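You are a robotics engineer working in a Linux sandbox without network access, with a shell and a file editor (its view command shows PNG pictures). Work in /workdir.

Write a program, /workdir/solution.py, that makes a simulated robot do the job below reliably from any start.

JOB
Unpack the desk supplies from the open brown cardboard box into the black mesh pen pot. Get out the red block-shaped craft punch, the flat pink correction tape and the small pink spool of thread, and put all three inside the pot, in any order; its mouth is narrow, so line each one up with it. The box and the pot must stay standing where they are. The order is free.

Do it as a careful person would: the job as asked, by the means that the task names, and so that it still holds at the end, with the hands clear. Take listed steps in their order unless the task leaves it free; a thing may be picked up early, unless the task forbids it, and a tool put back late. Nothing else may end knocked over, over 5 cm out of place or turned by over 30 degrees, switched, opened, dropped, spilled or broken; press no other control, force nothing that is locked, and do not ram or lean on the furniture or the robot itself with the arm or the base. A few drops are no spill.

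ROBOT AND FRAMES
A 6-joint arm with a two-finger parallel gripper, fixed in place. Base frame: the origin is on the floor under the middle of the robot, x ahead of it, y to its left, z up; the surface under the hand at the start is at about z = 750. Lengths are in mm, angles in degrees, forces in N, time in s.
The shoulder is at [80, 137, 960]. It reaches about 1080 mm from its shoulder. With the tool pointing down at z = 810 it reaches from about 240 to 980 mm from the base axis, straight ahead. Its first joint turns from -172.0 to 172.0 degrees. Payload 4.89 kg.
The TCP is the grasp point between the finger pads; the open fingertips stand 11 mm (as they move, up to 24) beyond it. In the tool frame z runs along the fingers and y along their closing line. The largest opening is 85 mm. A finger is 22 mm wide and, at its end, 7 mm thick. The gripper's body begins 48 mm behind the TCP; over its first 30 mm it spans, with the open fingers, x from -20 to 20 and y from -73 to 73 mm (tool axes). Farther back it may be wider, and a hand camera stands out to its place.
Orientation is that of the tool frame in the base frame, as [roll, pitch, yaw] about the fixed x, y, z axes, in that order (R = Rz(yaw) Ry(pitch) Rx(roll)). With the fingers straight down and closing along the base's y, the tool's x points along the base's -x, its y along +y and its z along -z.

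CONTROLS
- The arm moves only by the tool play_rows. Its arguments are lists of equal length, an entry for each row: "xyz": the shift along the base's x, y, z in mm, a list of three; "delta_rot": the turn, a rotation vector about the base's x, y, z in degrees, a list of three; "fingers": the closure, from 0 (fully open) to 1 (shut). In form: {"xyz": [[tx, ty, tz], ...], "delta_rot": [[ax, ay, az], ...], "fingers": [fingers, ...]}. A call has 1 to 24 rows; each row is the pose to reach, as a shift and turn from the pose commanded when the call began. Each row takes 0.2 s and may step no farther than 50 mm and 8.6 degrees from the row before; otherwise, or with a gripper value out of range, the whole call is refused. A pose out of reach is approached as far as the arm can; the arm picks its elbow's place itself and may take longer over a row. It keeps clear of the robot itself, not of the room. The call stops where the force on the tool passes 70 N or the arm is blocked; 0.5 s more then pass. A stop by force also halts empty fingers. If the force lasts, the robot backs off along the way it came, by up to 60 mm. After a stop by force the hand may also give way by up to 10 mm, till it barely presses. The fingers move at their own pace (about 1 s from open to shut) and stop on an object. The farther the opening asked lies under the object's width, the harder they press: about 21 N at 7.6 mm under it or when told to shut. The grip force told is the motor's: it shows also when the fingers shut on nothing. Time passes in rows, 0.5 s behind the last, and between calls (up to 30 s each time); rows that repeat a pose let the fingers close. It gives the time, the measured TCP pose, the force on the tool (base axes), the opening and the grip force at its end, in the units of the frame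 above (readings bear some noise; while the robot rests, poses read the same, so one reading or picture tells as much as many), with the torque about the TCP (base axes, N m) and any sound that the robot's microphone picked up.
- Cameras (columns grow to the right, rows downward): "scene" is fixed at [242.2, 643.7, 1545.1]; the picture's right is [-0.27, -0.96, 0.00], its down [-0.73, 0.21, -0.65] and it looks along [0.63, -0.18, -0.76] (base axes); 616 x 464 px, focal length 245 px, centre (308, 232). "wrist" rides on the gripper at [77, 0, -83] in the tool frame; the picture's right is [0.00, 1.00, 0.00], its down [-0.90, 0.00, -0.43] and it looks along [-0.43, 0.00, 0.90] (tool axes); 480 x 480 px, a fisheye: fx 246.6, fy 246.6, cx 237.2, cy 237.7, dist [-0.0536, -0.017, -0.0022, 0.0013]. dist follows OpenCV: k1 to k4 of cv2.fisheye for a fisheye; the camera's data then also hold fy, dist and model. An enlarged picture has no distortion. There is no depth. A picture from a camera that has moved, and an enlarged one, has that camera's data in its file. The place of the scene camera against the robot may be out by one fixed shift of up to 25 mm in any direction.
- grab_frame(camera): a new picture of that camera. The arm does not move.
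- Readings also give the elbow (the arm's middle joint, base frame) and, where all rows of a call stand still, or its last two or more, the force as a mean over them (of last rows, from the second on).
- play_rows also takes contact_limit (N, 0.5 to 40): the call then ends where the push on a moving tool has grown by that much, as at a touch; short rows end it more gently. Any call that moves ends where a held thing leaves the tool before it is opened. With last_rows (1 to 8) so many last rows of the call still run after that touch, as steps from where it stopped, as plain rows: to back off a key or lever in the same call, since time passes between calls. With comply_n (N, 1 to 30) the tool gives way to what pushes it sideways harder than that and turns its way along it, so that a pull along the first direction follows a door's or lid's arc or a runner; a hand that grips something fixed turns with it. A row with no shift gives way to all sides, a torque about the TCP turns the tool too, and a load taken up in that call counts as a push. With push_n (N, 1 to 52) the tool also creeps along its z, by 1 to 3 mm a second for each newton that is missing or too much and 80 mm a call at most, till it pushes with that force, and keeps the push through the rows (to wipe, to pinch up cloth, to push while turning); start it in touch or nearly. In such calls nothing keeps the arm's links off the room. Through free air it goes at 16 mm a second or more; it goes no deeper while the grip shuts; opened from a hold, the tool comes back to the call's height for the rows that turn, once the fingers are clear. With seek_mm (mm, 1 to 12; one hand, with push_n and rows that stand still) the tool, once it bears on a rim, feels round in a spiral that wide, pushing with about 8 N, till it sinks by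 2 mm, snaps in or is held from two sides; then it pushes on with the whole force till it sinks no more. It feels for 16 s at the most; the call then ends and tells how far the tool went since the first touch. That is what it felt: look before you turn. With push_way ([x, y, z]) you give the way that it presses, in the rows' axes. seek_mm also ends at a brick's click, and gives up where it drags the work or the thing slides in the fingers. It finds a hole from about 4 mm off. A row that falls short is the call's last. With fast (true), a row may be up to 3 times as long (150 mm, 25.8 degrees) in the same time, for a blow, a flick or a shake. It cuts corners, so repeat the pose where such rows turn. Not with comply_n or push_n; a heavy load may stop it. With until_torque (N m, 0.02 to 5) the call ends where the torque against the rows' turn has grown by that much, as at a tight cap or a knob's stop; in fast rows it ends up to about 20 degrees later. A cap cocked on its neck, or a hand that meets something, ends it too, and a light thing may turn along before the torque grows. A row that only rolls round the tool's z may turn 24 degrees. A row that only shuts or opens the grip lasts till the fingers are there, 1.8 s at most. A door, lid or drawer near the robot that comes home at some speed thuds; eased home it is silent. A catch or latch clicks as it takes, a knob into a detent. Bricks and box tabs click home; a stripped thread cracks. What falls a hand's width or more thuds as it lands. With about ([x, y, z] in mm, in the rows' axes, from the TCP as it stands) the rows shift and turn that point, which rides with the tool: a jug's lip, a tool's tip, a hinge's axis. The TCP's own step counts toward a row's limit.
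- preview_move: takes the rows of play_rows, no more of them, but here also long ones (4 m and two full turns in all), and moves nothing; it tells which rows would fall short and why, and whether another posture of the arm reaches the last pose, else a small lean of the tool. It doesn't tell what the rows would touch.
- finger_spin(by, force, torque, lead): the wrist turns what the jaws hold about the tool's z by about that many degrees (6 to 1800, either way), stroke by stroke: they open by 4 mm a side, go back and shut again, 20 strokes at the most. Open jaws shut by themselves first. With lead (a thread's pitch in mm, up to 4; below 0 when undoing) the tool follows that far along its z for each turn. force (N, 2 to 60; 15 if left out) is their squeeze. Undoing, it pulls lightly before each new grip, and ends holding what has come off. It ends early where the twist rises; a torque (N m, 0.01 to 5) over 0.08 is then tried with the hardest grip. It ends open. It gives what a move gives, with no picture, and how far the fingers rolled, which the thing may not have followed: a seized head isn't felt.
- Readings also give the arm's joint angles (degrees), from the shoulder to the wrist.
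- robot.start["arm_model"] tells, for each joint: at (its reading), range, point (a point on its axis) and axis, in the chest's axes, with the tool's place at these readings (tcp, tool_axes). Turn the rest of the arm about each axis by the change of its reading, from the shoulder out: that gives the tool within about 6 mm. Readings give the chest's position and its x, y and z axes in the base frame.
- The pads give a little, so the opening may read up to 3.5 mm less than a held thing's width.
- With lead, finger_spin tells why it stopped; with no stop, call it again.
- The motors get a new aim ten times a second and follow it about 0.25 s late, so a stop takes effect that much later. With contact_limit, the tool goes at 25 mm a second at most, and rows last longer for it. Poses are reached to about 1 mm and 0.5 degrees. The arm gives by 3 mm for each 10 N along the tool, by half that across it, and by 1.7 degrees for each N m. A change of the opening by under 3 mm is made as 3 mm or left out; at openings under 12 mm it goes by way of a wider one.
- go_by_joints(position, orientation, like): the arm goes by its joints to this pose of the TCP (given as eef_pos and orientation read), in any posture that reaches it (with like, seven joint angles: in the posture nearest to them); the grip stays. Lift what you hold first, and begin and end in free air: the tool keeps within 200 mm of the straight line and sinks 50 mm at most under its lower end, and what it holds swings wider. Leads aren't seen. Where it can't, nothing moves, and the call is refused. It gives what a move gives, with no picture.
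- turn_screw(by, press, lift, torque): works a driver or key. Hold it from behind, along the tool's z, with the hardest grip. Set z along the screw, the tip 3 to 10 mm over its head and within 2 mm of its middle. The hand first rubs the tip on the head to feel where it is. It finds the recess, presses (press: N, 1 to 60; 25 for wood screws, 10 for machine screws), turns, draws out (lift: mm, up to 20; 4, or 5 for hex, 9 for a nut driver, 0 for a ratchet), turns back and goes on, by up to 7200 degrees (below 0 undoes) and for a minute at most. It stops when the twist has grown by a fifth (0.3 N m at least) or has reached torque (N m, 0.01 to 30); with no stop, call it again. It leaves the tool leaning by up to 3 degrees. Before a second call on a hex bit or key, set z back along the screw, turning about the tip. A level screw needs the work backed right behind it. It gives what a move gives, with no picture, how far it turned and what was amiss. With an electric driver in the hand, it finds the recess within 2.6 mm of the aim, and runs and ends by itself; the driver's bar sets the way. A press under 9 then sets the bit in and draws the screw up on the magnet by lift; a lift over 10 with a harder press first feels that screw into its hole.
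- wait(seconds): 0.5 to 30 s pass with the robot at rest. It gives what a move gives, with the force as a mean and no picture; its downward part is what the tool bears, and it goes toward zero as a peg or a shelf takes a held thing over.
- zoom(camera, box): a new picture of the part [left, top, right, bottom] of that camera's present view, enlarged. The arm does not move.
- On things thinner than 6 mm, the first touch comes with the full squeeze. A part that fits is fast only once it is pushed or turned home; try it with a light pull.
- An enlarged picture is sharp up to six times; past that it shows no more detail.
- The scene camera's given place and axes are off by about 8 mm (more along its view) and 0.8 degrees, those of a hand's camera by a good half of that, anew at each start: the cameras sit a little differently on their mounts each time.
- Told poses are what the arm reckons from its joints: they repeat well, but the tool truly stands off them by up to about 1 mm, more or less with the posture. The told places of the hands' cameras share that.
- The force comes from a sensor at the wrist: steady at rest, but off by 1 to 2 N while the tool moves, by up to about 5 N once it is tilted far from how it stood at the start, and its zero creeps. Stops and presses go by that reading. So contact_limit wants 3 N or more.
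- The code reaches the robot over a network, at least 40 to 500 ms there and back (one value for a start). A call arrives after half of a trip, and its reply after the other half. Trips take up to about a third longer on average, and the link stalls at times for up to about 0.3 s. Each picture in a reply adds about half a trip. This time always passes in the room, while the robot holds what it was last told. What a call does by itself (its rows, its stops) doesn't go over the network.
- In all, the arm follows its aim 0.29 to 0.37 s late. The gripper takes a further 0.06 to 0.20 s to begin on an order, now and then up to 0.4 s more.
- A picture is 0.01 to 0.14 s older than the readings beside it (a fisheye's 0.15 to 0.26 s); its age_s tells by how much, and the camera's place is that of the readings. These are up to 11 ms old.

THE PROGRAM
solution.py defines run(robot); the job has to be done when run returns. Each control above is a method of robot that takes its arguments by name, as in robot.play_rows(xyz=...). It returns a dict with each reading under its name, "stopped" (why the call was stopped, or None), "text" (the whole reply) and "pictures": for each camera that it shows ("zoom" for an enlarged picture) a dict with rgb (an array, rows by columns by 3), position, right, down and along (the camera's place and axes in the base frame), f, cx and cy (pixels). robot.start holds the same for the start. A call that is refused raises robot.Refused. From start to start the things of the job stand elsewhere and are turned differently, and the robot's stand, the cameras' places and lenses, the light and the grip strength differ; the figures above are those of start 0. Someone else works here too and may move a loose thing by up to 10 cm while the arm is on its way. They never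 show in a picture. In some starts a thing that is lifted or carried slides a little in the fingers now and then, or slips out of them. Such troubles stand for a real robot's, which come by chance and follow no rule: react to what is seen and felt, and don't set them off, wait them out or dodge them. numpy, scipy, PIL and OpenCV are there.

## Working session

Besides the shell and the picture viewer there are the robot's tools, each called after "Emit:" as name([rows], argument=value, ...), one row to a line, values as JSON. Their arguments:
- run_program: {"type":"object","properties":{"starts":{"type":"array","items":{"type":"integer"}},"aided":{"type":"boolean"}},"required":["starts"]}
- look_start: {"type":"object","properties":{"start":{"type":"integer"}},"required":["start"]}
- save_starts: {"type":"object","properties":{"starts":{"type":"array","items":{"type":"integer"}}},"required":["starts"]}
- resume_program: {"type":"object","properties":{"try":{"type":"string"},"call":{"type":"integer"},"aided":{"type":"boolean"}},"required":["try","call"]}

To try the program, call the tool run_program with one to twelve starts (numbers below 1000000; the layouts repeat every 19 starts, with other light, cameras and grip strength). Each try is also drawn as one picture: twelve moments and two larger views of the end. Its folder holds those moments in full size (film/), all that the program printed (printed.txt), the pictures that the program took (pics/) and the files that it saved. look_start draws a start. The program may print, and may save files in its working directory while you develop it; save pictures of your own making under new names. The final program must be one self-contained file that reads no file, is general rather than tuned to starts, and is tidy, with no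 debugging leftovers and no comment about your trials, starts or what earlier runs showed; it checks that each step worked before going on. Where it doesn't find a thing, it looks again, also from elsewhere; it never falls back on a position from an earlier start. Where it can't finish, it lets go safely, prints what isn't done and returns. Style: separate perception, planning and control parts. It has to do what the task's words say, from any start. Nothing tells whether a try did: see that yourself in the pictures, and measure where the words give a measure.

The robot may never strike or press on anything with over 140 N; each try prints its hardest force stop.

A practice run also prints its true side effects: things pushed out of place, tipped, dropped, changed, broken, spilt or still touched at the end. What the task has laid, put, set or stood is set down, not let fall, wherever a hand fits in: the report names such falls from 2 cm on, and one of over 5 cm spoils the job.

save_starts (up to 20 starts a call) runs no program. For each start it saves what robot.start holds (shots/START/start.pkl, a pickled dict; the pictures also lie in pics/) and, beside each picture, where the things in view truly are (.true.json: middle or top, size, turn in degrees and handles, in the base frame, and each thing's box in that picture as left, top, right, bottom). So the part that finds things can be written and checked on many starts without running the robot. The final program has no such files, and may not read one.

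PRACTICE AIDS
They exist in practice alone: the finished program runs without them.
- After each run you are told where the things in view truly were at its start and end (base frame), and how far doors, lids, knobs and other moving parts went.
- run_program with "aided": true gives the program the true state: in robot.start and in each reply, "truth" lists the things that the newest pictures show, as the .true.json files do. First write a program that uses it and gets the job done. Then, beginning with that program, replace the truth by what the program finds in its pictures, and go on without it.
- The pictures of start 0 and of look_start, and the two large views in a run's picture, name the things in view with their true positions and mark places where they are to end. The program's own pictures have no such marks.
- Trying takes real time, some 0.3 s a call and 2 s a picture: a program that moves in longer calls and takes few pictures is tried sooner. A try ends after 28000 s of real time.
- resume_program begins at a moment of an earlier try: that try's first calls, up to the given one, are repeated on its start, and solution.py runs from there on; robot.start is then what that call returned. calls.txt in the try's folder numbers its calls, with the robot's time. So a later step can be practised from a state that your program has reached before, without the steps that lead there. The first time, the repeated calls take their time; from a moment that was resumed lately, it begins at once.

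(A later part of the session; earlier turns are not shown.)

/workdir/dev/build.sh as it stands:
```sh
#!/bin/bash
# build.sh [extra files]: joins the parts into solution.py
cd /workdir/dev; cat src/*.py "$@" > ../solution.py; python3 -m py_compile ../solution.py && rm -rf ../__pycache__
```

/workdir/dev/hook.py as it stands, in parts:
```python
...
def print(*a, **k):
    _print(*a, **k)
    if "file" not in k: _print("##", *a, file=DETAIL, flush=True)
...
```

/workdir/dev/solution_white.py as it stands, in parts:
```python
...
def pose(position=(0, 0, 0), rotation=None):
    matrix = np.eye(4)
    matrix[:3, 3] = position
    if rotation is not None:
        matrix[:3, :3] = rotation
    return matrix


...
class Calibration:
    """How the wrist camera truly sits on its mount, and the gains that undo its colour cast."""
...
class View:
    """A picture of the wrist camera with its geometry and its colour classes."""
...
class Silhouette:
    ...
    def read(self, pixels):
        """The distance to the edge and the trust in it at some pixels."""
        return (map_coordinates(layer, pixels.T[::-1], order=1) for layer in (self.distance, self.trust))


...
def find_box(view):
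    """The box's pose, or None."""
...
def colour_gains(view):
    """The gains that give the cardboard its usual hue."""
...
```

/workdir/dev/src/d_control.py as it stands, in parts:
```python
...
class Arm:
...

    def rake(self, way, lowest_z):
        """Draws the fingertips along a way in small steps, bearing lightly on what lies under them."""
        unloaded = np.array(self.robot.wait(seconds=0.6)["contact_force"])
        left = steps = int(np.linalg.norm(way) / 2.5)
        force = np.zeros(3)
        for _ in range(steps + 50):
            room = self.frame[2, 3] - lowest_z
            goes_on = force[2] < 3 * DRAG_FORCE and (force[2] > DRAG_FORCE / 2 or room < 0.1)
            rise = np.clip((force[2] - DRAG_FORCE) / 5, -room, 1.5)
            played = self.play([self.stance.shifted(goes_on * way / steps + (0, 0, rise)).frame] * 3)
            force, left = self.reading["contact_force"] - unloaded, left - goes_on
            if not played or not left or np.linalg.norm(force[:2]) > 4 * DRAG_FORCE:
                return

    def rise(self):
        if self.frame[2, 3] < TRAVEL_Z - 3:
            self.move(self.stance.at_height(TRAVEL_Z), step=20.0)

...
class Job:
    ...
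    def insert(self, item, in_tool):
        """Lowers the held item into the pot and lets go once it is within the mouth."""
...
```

```bash
cd /workdir/dev; python3 - <<'E'
old=open('solution_white.py').read()
p='src/d_control.py'; s=open(p).read()
cut=lambda t:t[t.index('    def rake('):t.index('    def rise(')]
open(p,'w').write(s.replace(cut(s),cut(old)))
E
./build.sh; md5sum ../solution.py solution_white.py ../runs/025_start5000/solution.py; cd ..; cat > /tmp/b.py <<'E'
import cv2,numpy as np,json,sys,glob,os,re
sys.dont_write_bytecode=True
sys.path.insert(0,'/workdir')
import solution as S
def load(p):
    d=json.load(open(p+'.json')); d['rgb']=cv2.imread(p+'.png')[...,::-1].copy(); return d
for run in sorted(glob.glob('runs/01[89]_*')+glob.glob('runs/02[0-5]_*')):
    if not os.path.exists(run+'/calls.txt'): continue
    n=open(run+'/calls.txt').read().count(' wait')
    if not n: continue
    cal=S.Calibration(); ws=sorted(glob.glob(run+'/pics/*_wrist.png'),key=lambda f:int(os.path.basename(f).split('_')[0]))
    for k in ws[:2]: cal.gains=cal.gains*S.colour_gains(S.View(load(k[:-4]),85,cal))
    P=[]
    for k in ws[5:]:
        v=S.View(load(k[:-4]),85,cal); b=S.find_box(v)
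        if b is not None and np.linalg.norm(b[:2,3]-v.pose[:2,3]+(-25,0))<30: P.append(b[:2,3])
    if len(P)<2: print(run,n,'few'); continue
    P=np.array(P); print(run[5:],'drags',n,'largest step',np.linalg.norm(np.diff(P,axis=0),axis=1).max().round(1),'largest total',np.linalg.norm(P-P[0],axis=1).max().round(1))
E
OMP_NUM_THREADS=1 timeout 560 python3 /tmp/b.py
```

```text
6417884f25b503c581217e133d3d6f5b  ../solution.py
6417884f25b503c581217e133d3d6f5b  solution_white.py
6417884f25b503c581217e133d3d6f5b  ../runs/025_start5000/solution.py
018_start38 drags 3 largest step 10.7 largest total 11.0
019_start2 drags 1 largest step 7.7 largest total 7.1
runs/020_start38 2 few
021_start38 drags 4 largest step 14.1 largest total 13.9
022_start107 drags 1 largest step 9.0 largest total 9.0
023_start113 drags 1 largest step 0.5 largest total 0.8
023_start115 drags 1 largest step 0.5 largest total 0.7
024_start107 drags 2 largest step 9.9 largest total 9.7
025_start5007 drags 1 largest step 0.4 largest total 0.4
```

Emit:
run_program(starts=[5009,5010,5011,5012,5013,5014,5015,5016,5017,5018], aided=false)

```text
start 5009: the program ran to its end; ended at 543 s after 291 calls; force stops 0; side effects: none; picture: runs/030_start5009/film.png
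truly, at the start (base frame, mm): correction tape middle [690.0, 160.0, 760.0], turned -90.0 degrees; pen pot middle [602.0, -70.0, 799.0], turned 82.0 degrees; craft punch middle [690.0, 250.0, 765.0], turned -90.0 degrees; thread spool middle [690.0, 335.0, 774.0], turned -90.0 degrees
truly, at the end (base frame, mm): correction tape middle [604.0, -68.0, 798.0], turned -67.0 degrees; pen pot middle [602.0, -70.0, 799.0], turned 82.0 degrees; craft punch middle [605.0, -66.0, 766.0], turned -7.0 degrees; thread spool middle [602.0, -70.0, 819.0], turned -180.0 degrees; sachets stock box middle [690.0, 250.0, 808.0], turned 0.0 degrees; review notepad middle [929.0, -2.0, 752.0], turned -89.0 degrees; bead bracelet middle [910.0, 126.0, 755.0], turned -90.0 degrees; chilli sticker sheet middle [939.0, -120.0, 750.0], its own corners [[848.0, -60.0, 750.0], [851.0, -183.0, 751.0], [1030.0, -180.0, 750.0], [1027.0, -56.0, 750.0]], 100% lying open; flower ruler middle [951.0, 74.0, 751.0], turned -89.0 degrees; reading sticker middle [918.0, 194.0, 750.0], turned -90.0 degrees; eye patch sachet middle [920.0, -235.0, 754.0], turned -85.0 degrees; tube cap middle [971.0, -175.0, 764.0], turned 87.0 degrees; bouquet sticker middle [976.0, 134.0, 750.0], turned -90.0 degrees
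truly, parts that move: punch button slides from 0 (shut) to 6 (open) mm: -0 at the start, -0 to -0 on the way, -0 at the end
The craft punch: stopped in row 6: the held thing left the tool; the commanded pose is now the measured one.
The correction tape: stopped in row 5: the held thing left the tool; the commanded pose is now the measured one.
The correction tape: stopped in row 7: the held thing left the tool; the commanded pose is now the measured one.
The correction tape: stopped in row 5: the held thing left the tool; the commanded pose is now the measured one.
The thread spool: stopped in row 9: the held thing left the tool; the commanded pose is now the measured one.
All three things are in the pot.

start 5010: the program ran to its end; ended at 220 s after 106 calls; force stops 0; side effects: none; picture: runs/030_start5010/film.png
truly, at the start (base frame, mm): correction tape middle [690.0, 110.0, 760.0], turned -90.0 degrees; pen pot middle [744.0, -127.0, 799.0], turned -70.0 degrees; craft punch middle [690.0, 200.0, 765.0], turned -90.0 degrees; thread spool middle [690.0, 285.0, 774.0], turned -90.0 degrees
truly, at the end (base frame, mm): correction tape middle [741.0, -126.0, 805.0], turned -116.0 degrees; pen pot middle [744.0, -128.0, 799.0], turned -70.0 degrees; craft punch middle [744.0, -124.0, 766.0], turned -11.0 degrees; thread spool middle [742.0, -139.0, 823.0], turned -73.0 degrees; review notepad middle [929.0, -52.0, 752.0], turned -89.0 degrees; chilli sticker sheet middle [939.0, -170.0, 750.0], its own corners [[848.0, -110.0, 750.0], [851.0, -233.0, 751.0], [1029.0, -230.0, 750.0], [1027.0, -107.0, 750.0]], 100% lying open; bead bracelet middle [910.0, 76.0, 755.0], turned -90.0 degrees; flower ruler middle [951.0, 24.0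, 751.0], turned -89.0 degrees; sachets stock box middle [690.0, 200.0, 808.0], turned 0.0 degrees; tube cap middle [971.0, -225.0, 764.0], turned 87.0 degrees; eye patch sachet middle [920.0, -285.0, 754.0], turned -85.0 degrees; reading sticker middle [918.0, 144.0, 750.0], turned -90.0 degrees; bouquet sticker middle [976.0, 84.0, 750.0], turned -90.0 degrees; cushion sticker middle [1035.0, -62.0, 750.0], turned -90.0 degrees; dark rose sticker middle [1029.0, -15.0, 750.0], turned -90.0 degrees; hand cream tube middle [1027.0, -228.0, 760.0], turned 87.0 degrees
truly, parts that move: punch button slides from 0 (shut) to 6 (open) mm: -0 at the start, -0 to -0 on the way, -0 at the end
The craft punch: it does not lie as it did.
All three things are in the pot.

start 5011: the program ran to its end; ended at 201 s after 96 calls; force stops 0; side effects: none; picture: runs/030_start5011/film.png
truly, at the start (base frame, mm): correction tape middle [690.0, 60.0, 760.0], turned -90.0 degrees; pen pot middle [781.0, -329.0, 799.0], turned 117.0 degrees; craft punch middle [690.0, 150.0, 765.0], turned -90.0 degrees; thread spool middle [690.0, 235.0, 774.0], turned -90.0 degrees; sachets stock box middle [690.0, 150.0, 808.0], turned 0.0 degrees; punch button middle [688.0, 150.0, 785.0], slid to -0.0 (shut 0.0, open 6.0)
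truly, at the end (base frame, mm): correction tape middle [778.0, -328.0, 803.0], turned -115.0 degrees; pen pot middle [780.0, -330.0, 799.0], turned 116.0 degrees; craft punch middle [777.0, -326.0, 766.0], turned 10.0 degrees; thread spool middle [781.0, -341.0, 822.0], turned -91.0 degrees; eye patch sachet middle [920.0, -335.0, 754.0], turned -85.0 degrees; chilli sticker sheet middle [939.0, -220.0, 750.0], its own corners [[848.0, -160.0, 750.0], [851.0, -283.0, 751.0], [1029.0, -280.0, 750.0], [1027.0, -157.0, 750.0]], 100% lying open; tube cap middle [971.0, -275.0, 764.0], turned 87.0 degrees; face mask sachet middle [929.0, -425.0, 751.0], turned -88.0 degrees; review notepad middle [929.0, -102.0, 752.0], turned -89.0 degrees; hand cream tube middle [1027.0, -278.0, 760.0], turned 87.0 degrees; lip mask sachet middle [1042.0, -335.0, 752.0], turned -89.0 degrees; cushion sticker middle [1035.0, -112.0, 750.0], turned -90.0 degrees; flower ruler middle [951.0, -26.0, 751.0], turned -89.0 degrees; dark rose sticker middle [1029.0, -65.0, 750.0], turned -90.0 degrees; shower steamer middle [1096.0, -376.0, 760.0], turned -90.0 degrees; index tab pack middle [1112.0, -224.0, 751.0], turned -91.0 degrees
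truly, parts that move: punch button slides from 0 (shut) to 6 (open) mm: -0 at the start, -0 to -0 on the way, -0 at the end
All three things are in the pot.

start 5012: the program ran to its end; ended at 251 s after 106 calls; force stops 0; side effects: none; picture: runs/030_start5012/film.png
truly, at the start (base frame, mm): correction tape middle [640.0, 60.0, 760.0], turned -90.0 degrees; pen pot middle [700.0, -115.0, 799.0], turned 133.0 degrees; craft punch middle [640.0, 150.0, 765.0], turned -90.0 degrees; thread spool middle [640.0, 235.0, 774.0], turned -90.0 degrees; sachets stock box middle [640.0, 150.0, 808.0], turned 0.0 degrees; punch button middle [638.0, 150.0, 785.0], slid to -0.0 (shut 0.0, open 6.0); torn sticker middle [845.0, 273.0, 750.0], turned -78.0 degrees; blossom note pack middle [867.0, 169.0, 751.0], turned -90.0 degrees; box lid middle [885.0, 395.0, 847.0], turned -90.0 degrees; reading sticker middle [868.0, 94.0, 750.0], turned -90.0 degrees
truly, at the end (base frame, mm): correction tape middle [698.0, -114.0, 805.0], turned -111.0 degrees; pen pot middle [700.0, -115.0, 799.0], turned 133.0 degrees; craft punch middle [702.0, -118.0, 766.0], turned 22.0 degrees; thread spool middle [701.0, -127.0, 824.0], turned -75.0 degrees; punch button middle [702.0, -120.0, 785.0], slid to -0.0 (shut 0.0, open 6.0); bead bracelet middle [860.0, 26.0, 755.0], turned -90.0 degrees; review notepad middle [879.0, -102.0, 752.0], turned -89.0 degrees; sachets stock box middle [640.0, 150.0, 808.0], turned 0.0 degrees; flower ruler middle [901.0, -26.0, 751.0], turned -89.0 degrees; reading sticker middle [868.0, 94.0, 750.0], turned -90.0 degrees; chilli sticker sheet middle [889.0, -220.0, 750.0], its own corners [[798.0, -160.0, 750.0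], [801.0, -283.0, 751.0], [980.0, -280.0, 750.0], [977.0, -156.0, 750.0]], 100% lying open; bouquet sticker middle [926.0, 34.0, 750.0], turned -90.0 degrees; library card sticker middle [927.0, 89.0, 750.0], turned -90.0 degrees; blossom note pack middle [867.0, 169.0, 751.0], turned -90.0 degrees; dark rose sticker middle [979.0, -65.0, 750.0], turned -90.0 degrees; cushion sticker middle [985.0, -112.0, 750.0], turned -90.0 degrees
truly, parts that move: punch button slides from 0 (shut) to 6 (open) mm: -0 at the start, -0 to -0 on the way, -0 at the end
The craft punch: it does not lie as it did.
All three things are in the pot.

start 5013: the program ran to its end; ended at 204 s after 96 calls; force stops 0; side effects: none; picture: runs/030_start5013/film.png
truly, at the start (base frame, mm): correction tape middle [690.0, 110.0, 760.0], turned -90.0 degrees; pen pot middle [615.0, -186.0, 799.0], turned -16.0 degrees; craft punch middle [690.0, 200.0, 765.0], turned -90.0 degrees; thread spool middle [690.0, 285.0, 774.0], turned -90.0 degrees; sachets stock box middle [690.0, 200.0, 808.0], turned 0.0 degrees; punch button middle [688.0, 200.0, 785.0], slid to -0.0 (shut 0.0, open 6.0)
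truly, at the end (base frame, mm): correction tape middle [609.0, -185.0, 798.0], turned -103.0 degrees; pen pot middle [614.0, -186.0, 799.0], turned -16.0 degrees; craft punch middle [619.0, -186.0, 766.0], turned 10.0 degrees; thread spool middle [615.0, -181.0, 820.0], turned 4.0 degrees; punch button middle [620.0, -188.0, 785.0], slid to -0.0 (shut 0.0, open 6.0); sachets stock box middle [690.0, 200.0, 808.0], turned 0.0 degrees; review notepad middle [929.0, -52.0, 752.0], turned -89.0 degrees; chilli sticker sheet middle [939.0, -170.0, 750.0], its own corners [[848.0, -110.0, 750.0], [851.0, -233.0, 751.0], [1030.0, -230.0, 750.0], [1027.0, -106.0, 750.0]], 100% lying open; eye patch sachet middle [920.0, -285.0, 754.0], turned -85.0 degrees; bead bracelet middle [910.0, 76.0, 755.0], turned -90.0 degrees; tube cap middle [971.0, -225.0, 764.0], turned 87.0 degrees; flower ruler middle [951.0, 24.0, 751.0], turned -89.0 degrees; face mask sachet middle [929.0, -374.0, 751.0], turned -88.0 degrees
truly, parts that move: punch button slides from 0 (shut) to 6 (open) mm: -0 at the start, -0 to -0 on the way, -0 at the end
All three things are in the pot.

start 5014: the program ran to its end; ended at 234 s after 96 calls; force stops 0; side effects: none; picture: runs/030_start5014/film.png
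truly, at the start (base frame, mm): correction tape middle [690.0, 110.0, 760.0], turned -90.0 degrees; pen pot middle [696.0, -220.0, 799.0], turned 64.0 degrees; craft punch middle [690.0, 200.0, 765.0], turned -90.0 degrees; thread spool middle [690.0, 285.0, 774.0], turned -90.0 degrees
truly, at the end (base frame, mm): correction tape middle [692.0, -218.0, 798.0], turned -112.0 degrees; pen pot middle [696.0, -220.0, 799.0], turned 63.0 degrees; craft punch middle [693.0, -214.0, 766.0], turned 6.0 degrees; thread spool middle [697.0, -219.0, 820.0], turned 180.0 degrees; chilli sticker sheet middle [939.0, -170.0, 750.0], its own corners [[848.0, -110.0, 750.0], [851.0, -233.0, 751.0], [1030.0, -230.0, 750.0], [1027.0, -106.0, 750.0]], 100% lying open; eye patch sachet middle [920.0, -285.0, 754.0], turned -85.0 degrees; review notepad middle [929.0, -52.0, 752.0], turned -89.0 degrees; tube cap middle [971.0, -225.0, 764.0], turned 87.0 degrees; face mask sachet middle [929.0, -374.0, 751.0], turned -88.0 degrees; flower ruler middle [951.0, 24.0, 751.0], turned -89.0 degrees; bead bracelet middle [910.0, 76.0, 755.0], turned -90.0 degrees; hand cream tube middle [1027.0, -228.0, 760.0], turned 87.0 degrees; sachets stock box middle [690.0, 200.0, 808.0], turned 0.0 degrees; cushion sticker middle [1035.0, -62.0, 750.0], turned -90.0 degrees; lip mask sachet middle [1042.0, -285.0, 752.0], turned -89.0 degrees; dark rose sticker middle [1029.0, -15.0, 750.0], turned -90.0 degrees
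truly, parts that move: punch button slides from 0 (shut) to 6 (open) mm: -0 at the start, -0 to -0 on the way, -0 at the end
All three things are in the pot.

start 5015: the program ran to its end; ended at 363 s after 164 calls; force stops 0; side effects: none; picture: runs/030_start5015/film.png
truly, at the start (base frame, mm): correction tape middle [640.0, 110.0, 760.0], turned -90.0 degrees; pen pot middle [699.0, -342.0, 799.0], turned 170.0 degrees; craft punch middle [640.0, 200.0, 765.0], turned -90.0 degrees; thread spool middle [640.0, 285.0, 774.0], turned -90.0 degrees
truly, at the end (base frame, mm): correction tape middle [696.0, -340.0, 798.0], turned -128.0 degrees; pen pot middle [699.0, -343.0, 799.0], turned 171.0 degrees; craft punch middle [701.0, -348.0, 766.0], turned -2.0 degrees; thread spool middle [697.0, -344.0, 820.0], turned 180.0 degrees; punch button middle [701.0, -350.0, 785.0], slid to -0.0 (shut 0.0, open 6.0); eye patch sachet middle [870.0, -285.0, 754.0], turned -85.0 degrees; face mask sachet middle [879.0, -374.0, 751.0], turned -88.0 degrees; tube cap middle [921.0, -225.0, 764.0], turned 87.0 degrees; chilli sticker sheet middle [889.0, -170.0, 750.0], its own corners [[798.0, -110.0, 750.0], [801.0, -233.0, 751.0], [980.0, -230.0, 750.0], [977.0, -106.0, 750.0]], 100% lying open; hand cream tube middle [977.0, -228.0, 760.0], turned 87.0 degrees; lip mask sachet middle [992.0, -285.0, 752.0], turned -89.0 degrees; review notepad middle [879.0, -52.0, 752.0], turned -89.0 degrees; towel bear middle [1024.0, -397.0, 772.0]; shower steamer middle [1046.0, -325.0, 760.0], turned -90.0 degrees; cushion sticker middle [985.0, -62.0, 750.0], turned -90.0 degrees; index tab pack middle [1062.0, -174.0, 751.0], turned -91.0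 degrees
truly, parts that move: punch button slides from 0 (shut) to 6 (open) mm: -0 at the start, -0 to -0 on the way, -0 at the end
The thread spool: stopped in row 4: the held thing left the tool; the commanded pose is now the measured one.
The thread spool: stopped in row 11: the held thing left the tool; the commanded pose is now the measured one.
The thread spool: stopped in row 12: the held thing left the tool; the commanded pose is now the measured one.
All three things are in the pot.

start 5016: the program ran to its end; ended at 222 s after 98 calls; force stops 0; side effects: none; picture: runs/030_start5016/film.png
truly, at the start (base frame, mm): correction tape middle [640.0, 110.0, 760.0], turned -90.0 degrees; pen pot middle [730.0, -64.0, 799.0], turned -145.0 degrees; craft punch middle [640.0, 200.0, 765.0], turned -90.0 degrees; thread spool middle [640.0, 285.0, 774.0], turned -90.0 degrees
truly, at the end (base frame, mm): correction tape middle [724.0, -63.0, 798.0], turned -111.0 degrees; pen pot middle [729.0, -64.0, 799.0], turned -145.0 degrees; craft punch middle [728.0, -64.0, 766.0], turned -10.0 degrees; thread spool middle [729.0, -67.0, 820.0], turned -1.0 degrees; review notepad middle [879.0, -52.0, 752.0], turned -89.0 degrees; bead bracelet middle [860.0, 76.0, 755.0], turned -90.0 degrees; flower ruler middle [901.0, 24.0, 751.0], turned -89.0 degrees; sachets stock box middle [640.0, 200.0, 808.0], turned 0.0 degrees; reading sticker middle [868.0, 144.0, 750.0], turned -90.0 degrees; bouquet sticker middle [926.0, 84.0, 750.0], turned -90.0 degrees; chilli sticker sheet middle [889.0, -170.0, 750.0], its own corners [[798.0, -110.0, 750.0], [801.0, -233.0, 751.0], [979.0, -230.0, 750.0], [977.0, -107.0, 750.0]], 100%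 lying open; dark rose sticker middle [979.0, -15.0, 750.0], turned -90.0 degrees; library card sticker middle [927.0, 139.0, 750.0], turned -90.0 degrees; cushion sticker middle [985.0, -62.0, 750.0], turned -90.0 degrees; blossom note pack middle [867.0, 219.0, 751.0], turned -90.0 degrees; tube cap middle [921.0, -225.0, 764.0], turned 87.0 degrees
truly, parts that move: punch button slides from 0 (shut) to 6 (open) mm: -0 at the start, -0 to -0 on the way, -0 at the end
All three things are in the pot.

start 5017: the program ran to its end; ended at 357 s after 176 calls; force stops 0; side effects: none; picture: runs/030_start5017/film.png
truly, at the start (base frame, mm): correction tape middle [640.0, 110.0, 760.0], turned -90.0 degrees; pen pot middle [660.0, -354.0, 799.0], turned -150.0 degrees; craft punch middle [640.0, 200.0, 765.0], turned -90.0 degrees; thread spool middle [640.0, 285.0, 774.0], turned -90.0 degrees; sachets stock box middle [640.0, 200.0, 808.0], turned 0.0 degrees; punch button middle [638.0, 200.0, 785.0], slid to -0.0 (shut 0.0, open 6.0)
truly, at the end (base frame, mm): correction tape middle [655.0, -352.0, 798.0], turned -117.0 degrees; pen pot middle [660.0, -354.0, 799.0], turned -151.0 degrees; craft punch middle [657.0, -354.0, 766.0], turned -16.0 degrees; thread spool middle [657.0, -344.0, 820.0], turned -178.0 degrees; eye patch sachet middle [870.0, -285.0, 754.0], turned -85.0 degrees; face mask sachet middle [879.0, -374.0, 751.0], turned -88.0 degrees; tube cap middle [921.0, -225.0, 764.0], turned 87.0 degrees; chilli sticker sheet middle [889.0, -170.0, 750.0], its own corners [[798.0, -110.0, 750.0], [801.0, -233.0, 751.0], [980.0, -230.0, 750.0], [977.0, -106.0, 750.0]], 100% lying open; hand cream tube middle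 [977.0, -228.0, 760.0], turned 87.0 degrees; review notepad middle [879.0, -52.0, 752.0], turned -89.0 degrees; lip mask sachet middle [992.0, -285.0, 752.0], turned -89.0 degrees; towel bear middle [1024.0, -397.0, 772.0]; shower steamer middle [1046.0, -325.0, 760.0], turned -90.0 degrees; cushion sticker middle [985.0, -62.0, 750.0], turned -90.0 degrees; flower ruler middle [901.0, 24.0, 751.0], turned -89.0 degrees
truly, parts that move: punch button slides from 0 (shut) to 6 (open) mm: -0 at the start, -0 to -0 on the way, -0 at the end
The correction tape: stopped in row 9: the held thing left the tool; the commanded pose is now the measured one.
The correction tape: stopped in row 7: the held thing left the tool; the commanded pose is now the measured one.
The correction tape: stopped in row 7: the held thing left the tool; the commanded pose is now the measured one.
The correction tape: stopped in row 10: the held thing left the tool; the commanded pose is now the measured one.
All three things are in the pot.

start 5018: the program ran to its end; ended at 231 s after 105 calls; force stops 0; side effects: none; picture: runs/030_start5018/film.png
truly, at the start (base frame, mm): correction tape middle [640.0, 110.0, 760.0], turned -90.0 degrees; pen pot middle [661.0, -82.0, 799.0], turned 42.0 degrees; craft punch middle [640.0, 200.0, 765.0], turned -90.0 degrees; thread spool middle [640.0, 285.0, 774.0], turned -90.0 degrees; sachets stock box middle [640.0, 200.0, 808.0], turned 0.0 degrees; punch button middle [638.0, 200.0, 785.0], slid to -0.0 (shut 0.0, open 6.0); box lid middle [885.0, 445.0, 847.0], turned -90.0 degrees
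truly, at the end (base frame, mm): correction tape middle [657.0, -81.0, 805.0], turned -112.0 degrees; pen pot middle [661.0, -82.0, 799.0], turned 42.0 degrees; craft punch middle [668.0, -84.0, 766.0], turned -24.0 degrees; thread spool middle [661.0, -94.0, 823.0], turned -77.0 degrees; punch button middle [667.0, -85.0, 785.0], slid to -0.0 (shut 0.0, open 6.0); sachets stock box middle [640.0, 200.0, 808.0], turned 0.0 degrees; review notepad middle [879.0, -52.0, 752.0], turned -89.0 degrees; bead bracelet middle [860.0, 76.0, 755.0], turned -90.0 degrees; flower ruler middle [901.0, 24.0, 751.0], turned -89.0 degrees; chilli sticker sheet middle [889.0, -170.0, 750.0], its own corners [[798.0, -110.0, 750.0], [801.0, -233.0, 751.0], [979.0, -230.0, 750.0], [977.0, -107.0, 750.0]], 100% lying open; reading sticker middle [868.0, 144.0, 750.0], turned -90.0 degrees; bouquet sticker middle [926.0, 84.0, 750.0], turned -90.0 degrees; blossom note pack middle [867.0, 219.0, 751.0], turned -90.0 degrees; library card sticker middle [927.0, 139.0, 750.0], turned -90.0 degrees; dark rose sticker middle [979.0, -15.0, 750.0], turned -90.0 degrees; tube cap middle [921.0, -225.0, 764.0], turned 87.0 degrees
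truly, parts that move: punch button slides from 0 (shut) to 6 (open) mm: -0 at the start, -0 to -0 on the way, -0 at the end
The craft punch: it does not lie as it did.
All three things are in the pot.
```

```bash
cd /workdir; python3 - <<'E'
import cv2,numpy as np,glob,os
rows=[]
runs=sorted(glob.glob('runs/030_*'))
for half in (runs[:5],runs[5:]):
    a=[];b=[]
    for r in half:
        z=sorted(glob.glob(r+'/pics/*_zoom.png'),key=lambda f:int(os.path.basename(f).split('_')[0]))[-1]
        im=cv2.resize(cv2.imread(z),(300,300)); cv2.putText(im,r[-4:],(4,22),0,.7,(0,255,255),2); a.append(im)
        b.append(cv2.resize(cv2.imread(sorted(glob.glob(r+'/film/*.png'))[-1]),(300,226)))
    rows+=[np.hstack(a),np.hstack(b)]
cv2.imwrite('/tmp/a.png',np.vstack(rows))
E
for r in runs/024_* runs/025_* runs/030_*; do echo -n "${r##*start}:$(grep -cE 'left the tool|slipped out' $r/printed.txt) "; cmp -s $r/solution.py solution.py || echo -n DIFFERENT; done; echo
md5sum solution.py; grep -nE "open\(|truth|pickle|imwrite|imread|TODO|time\.sleep" solution.py; awk 'length>120' solution.py | wc -l; tail -4 solution.py
```

```text
107:1 115:0 5000:0 5001:0 5002:1 5003:0 5004:0 5005:1 5006:5 5007:0 5008:0 5009:5 5010:0 5011:0 5012:0 5013:0 5014:0 5015:3 5016:0 5017:4 5018:0 
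6417884f25b503c581217e133d3d6f5b  solution.py
0


def run(robot):
    Job(robot).run()
```

View /tmp/a.png

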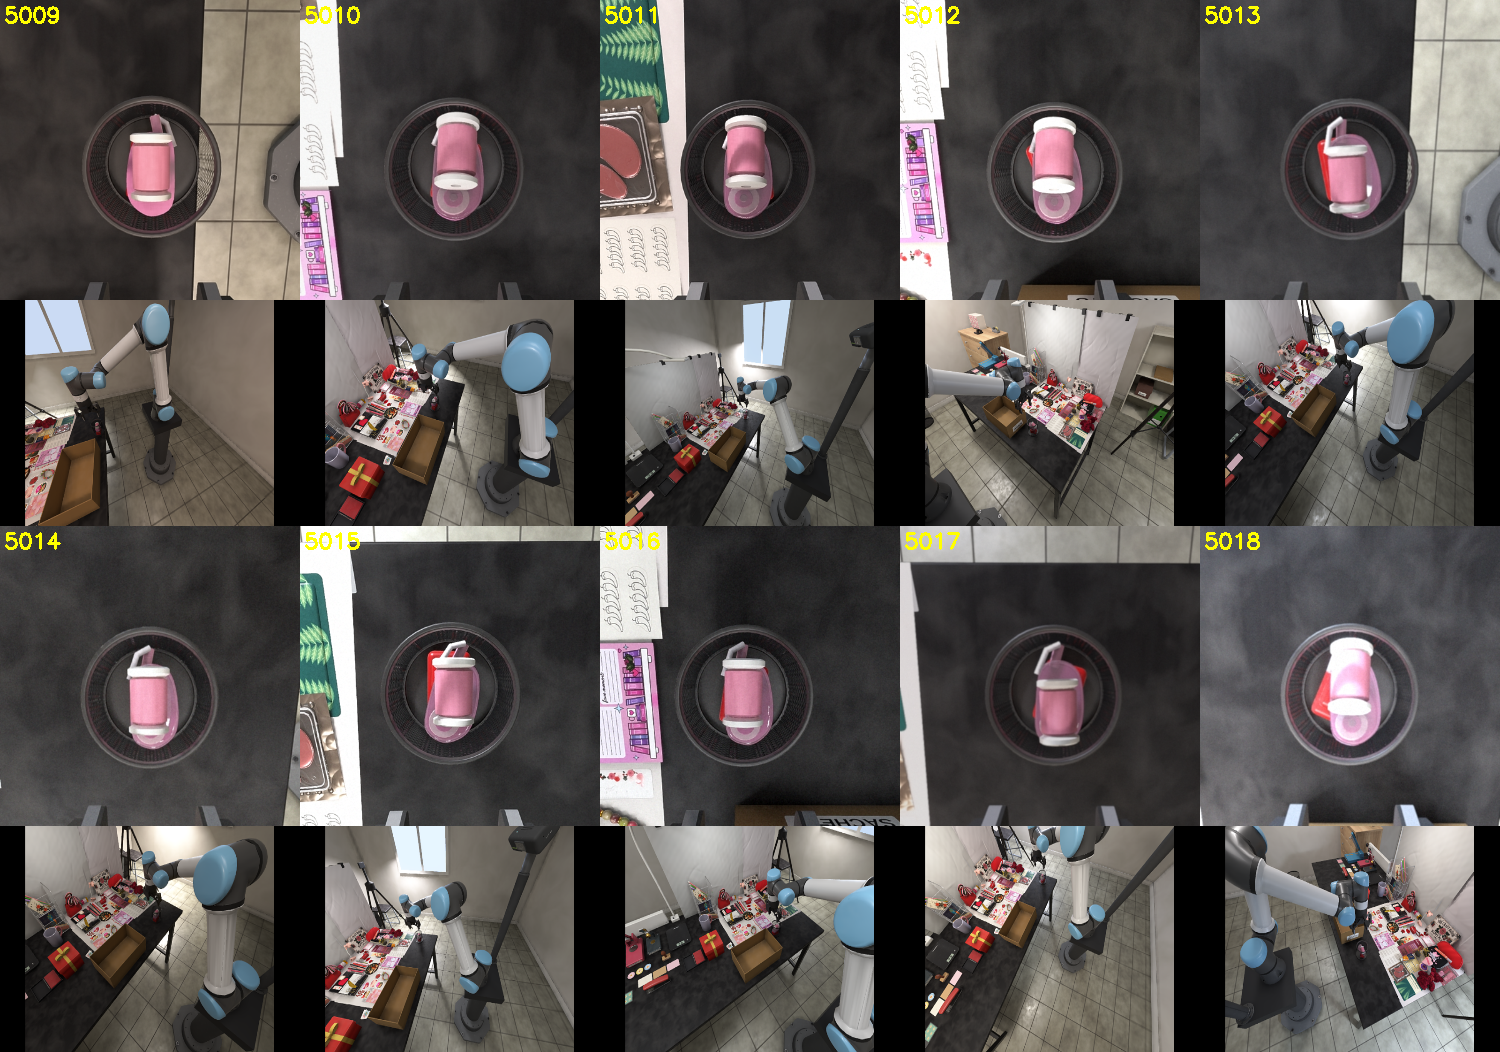

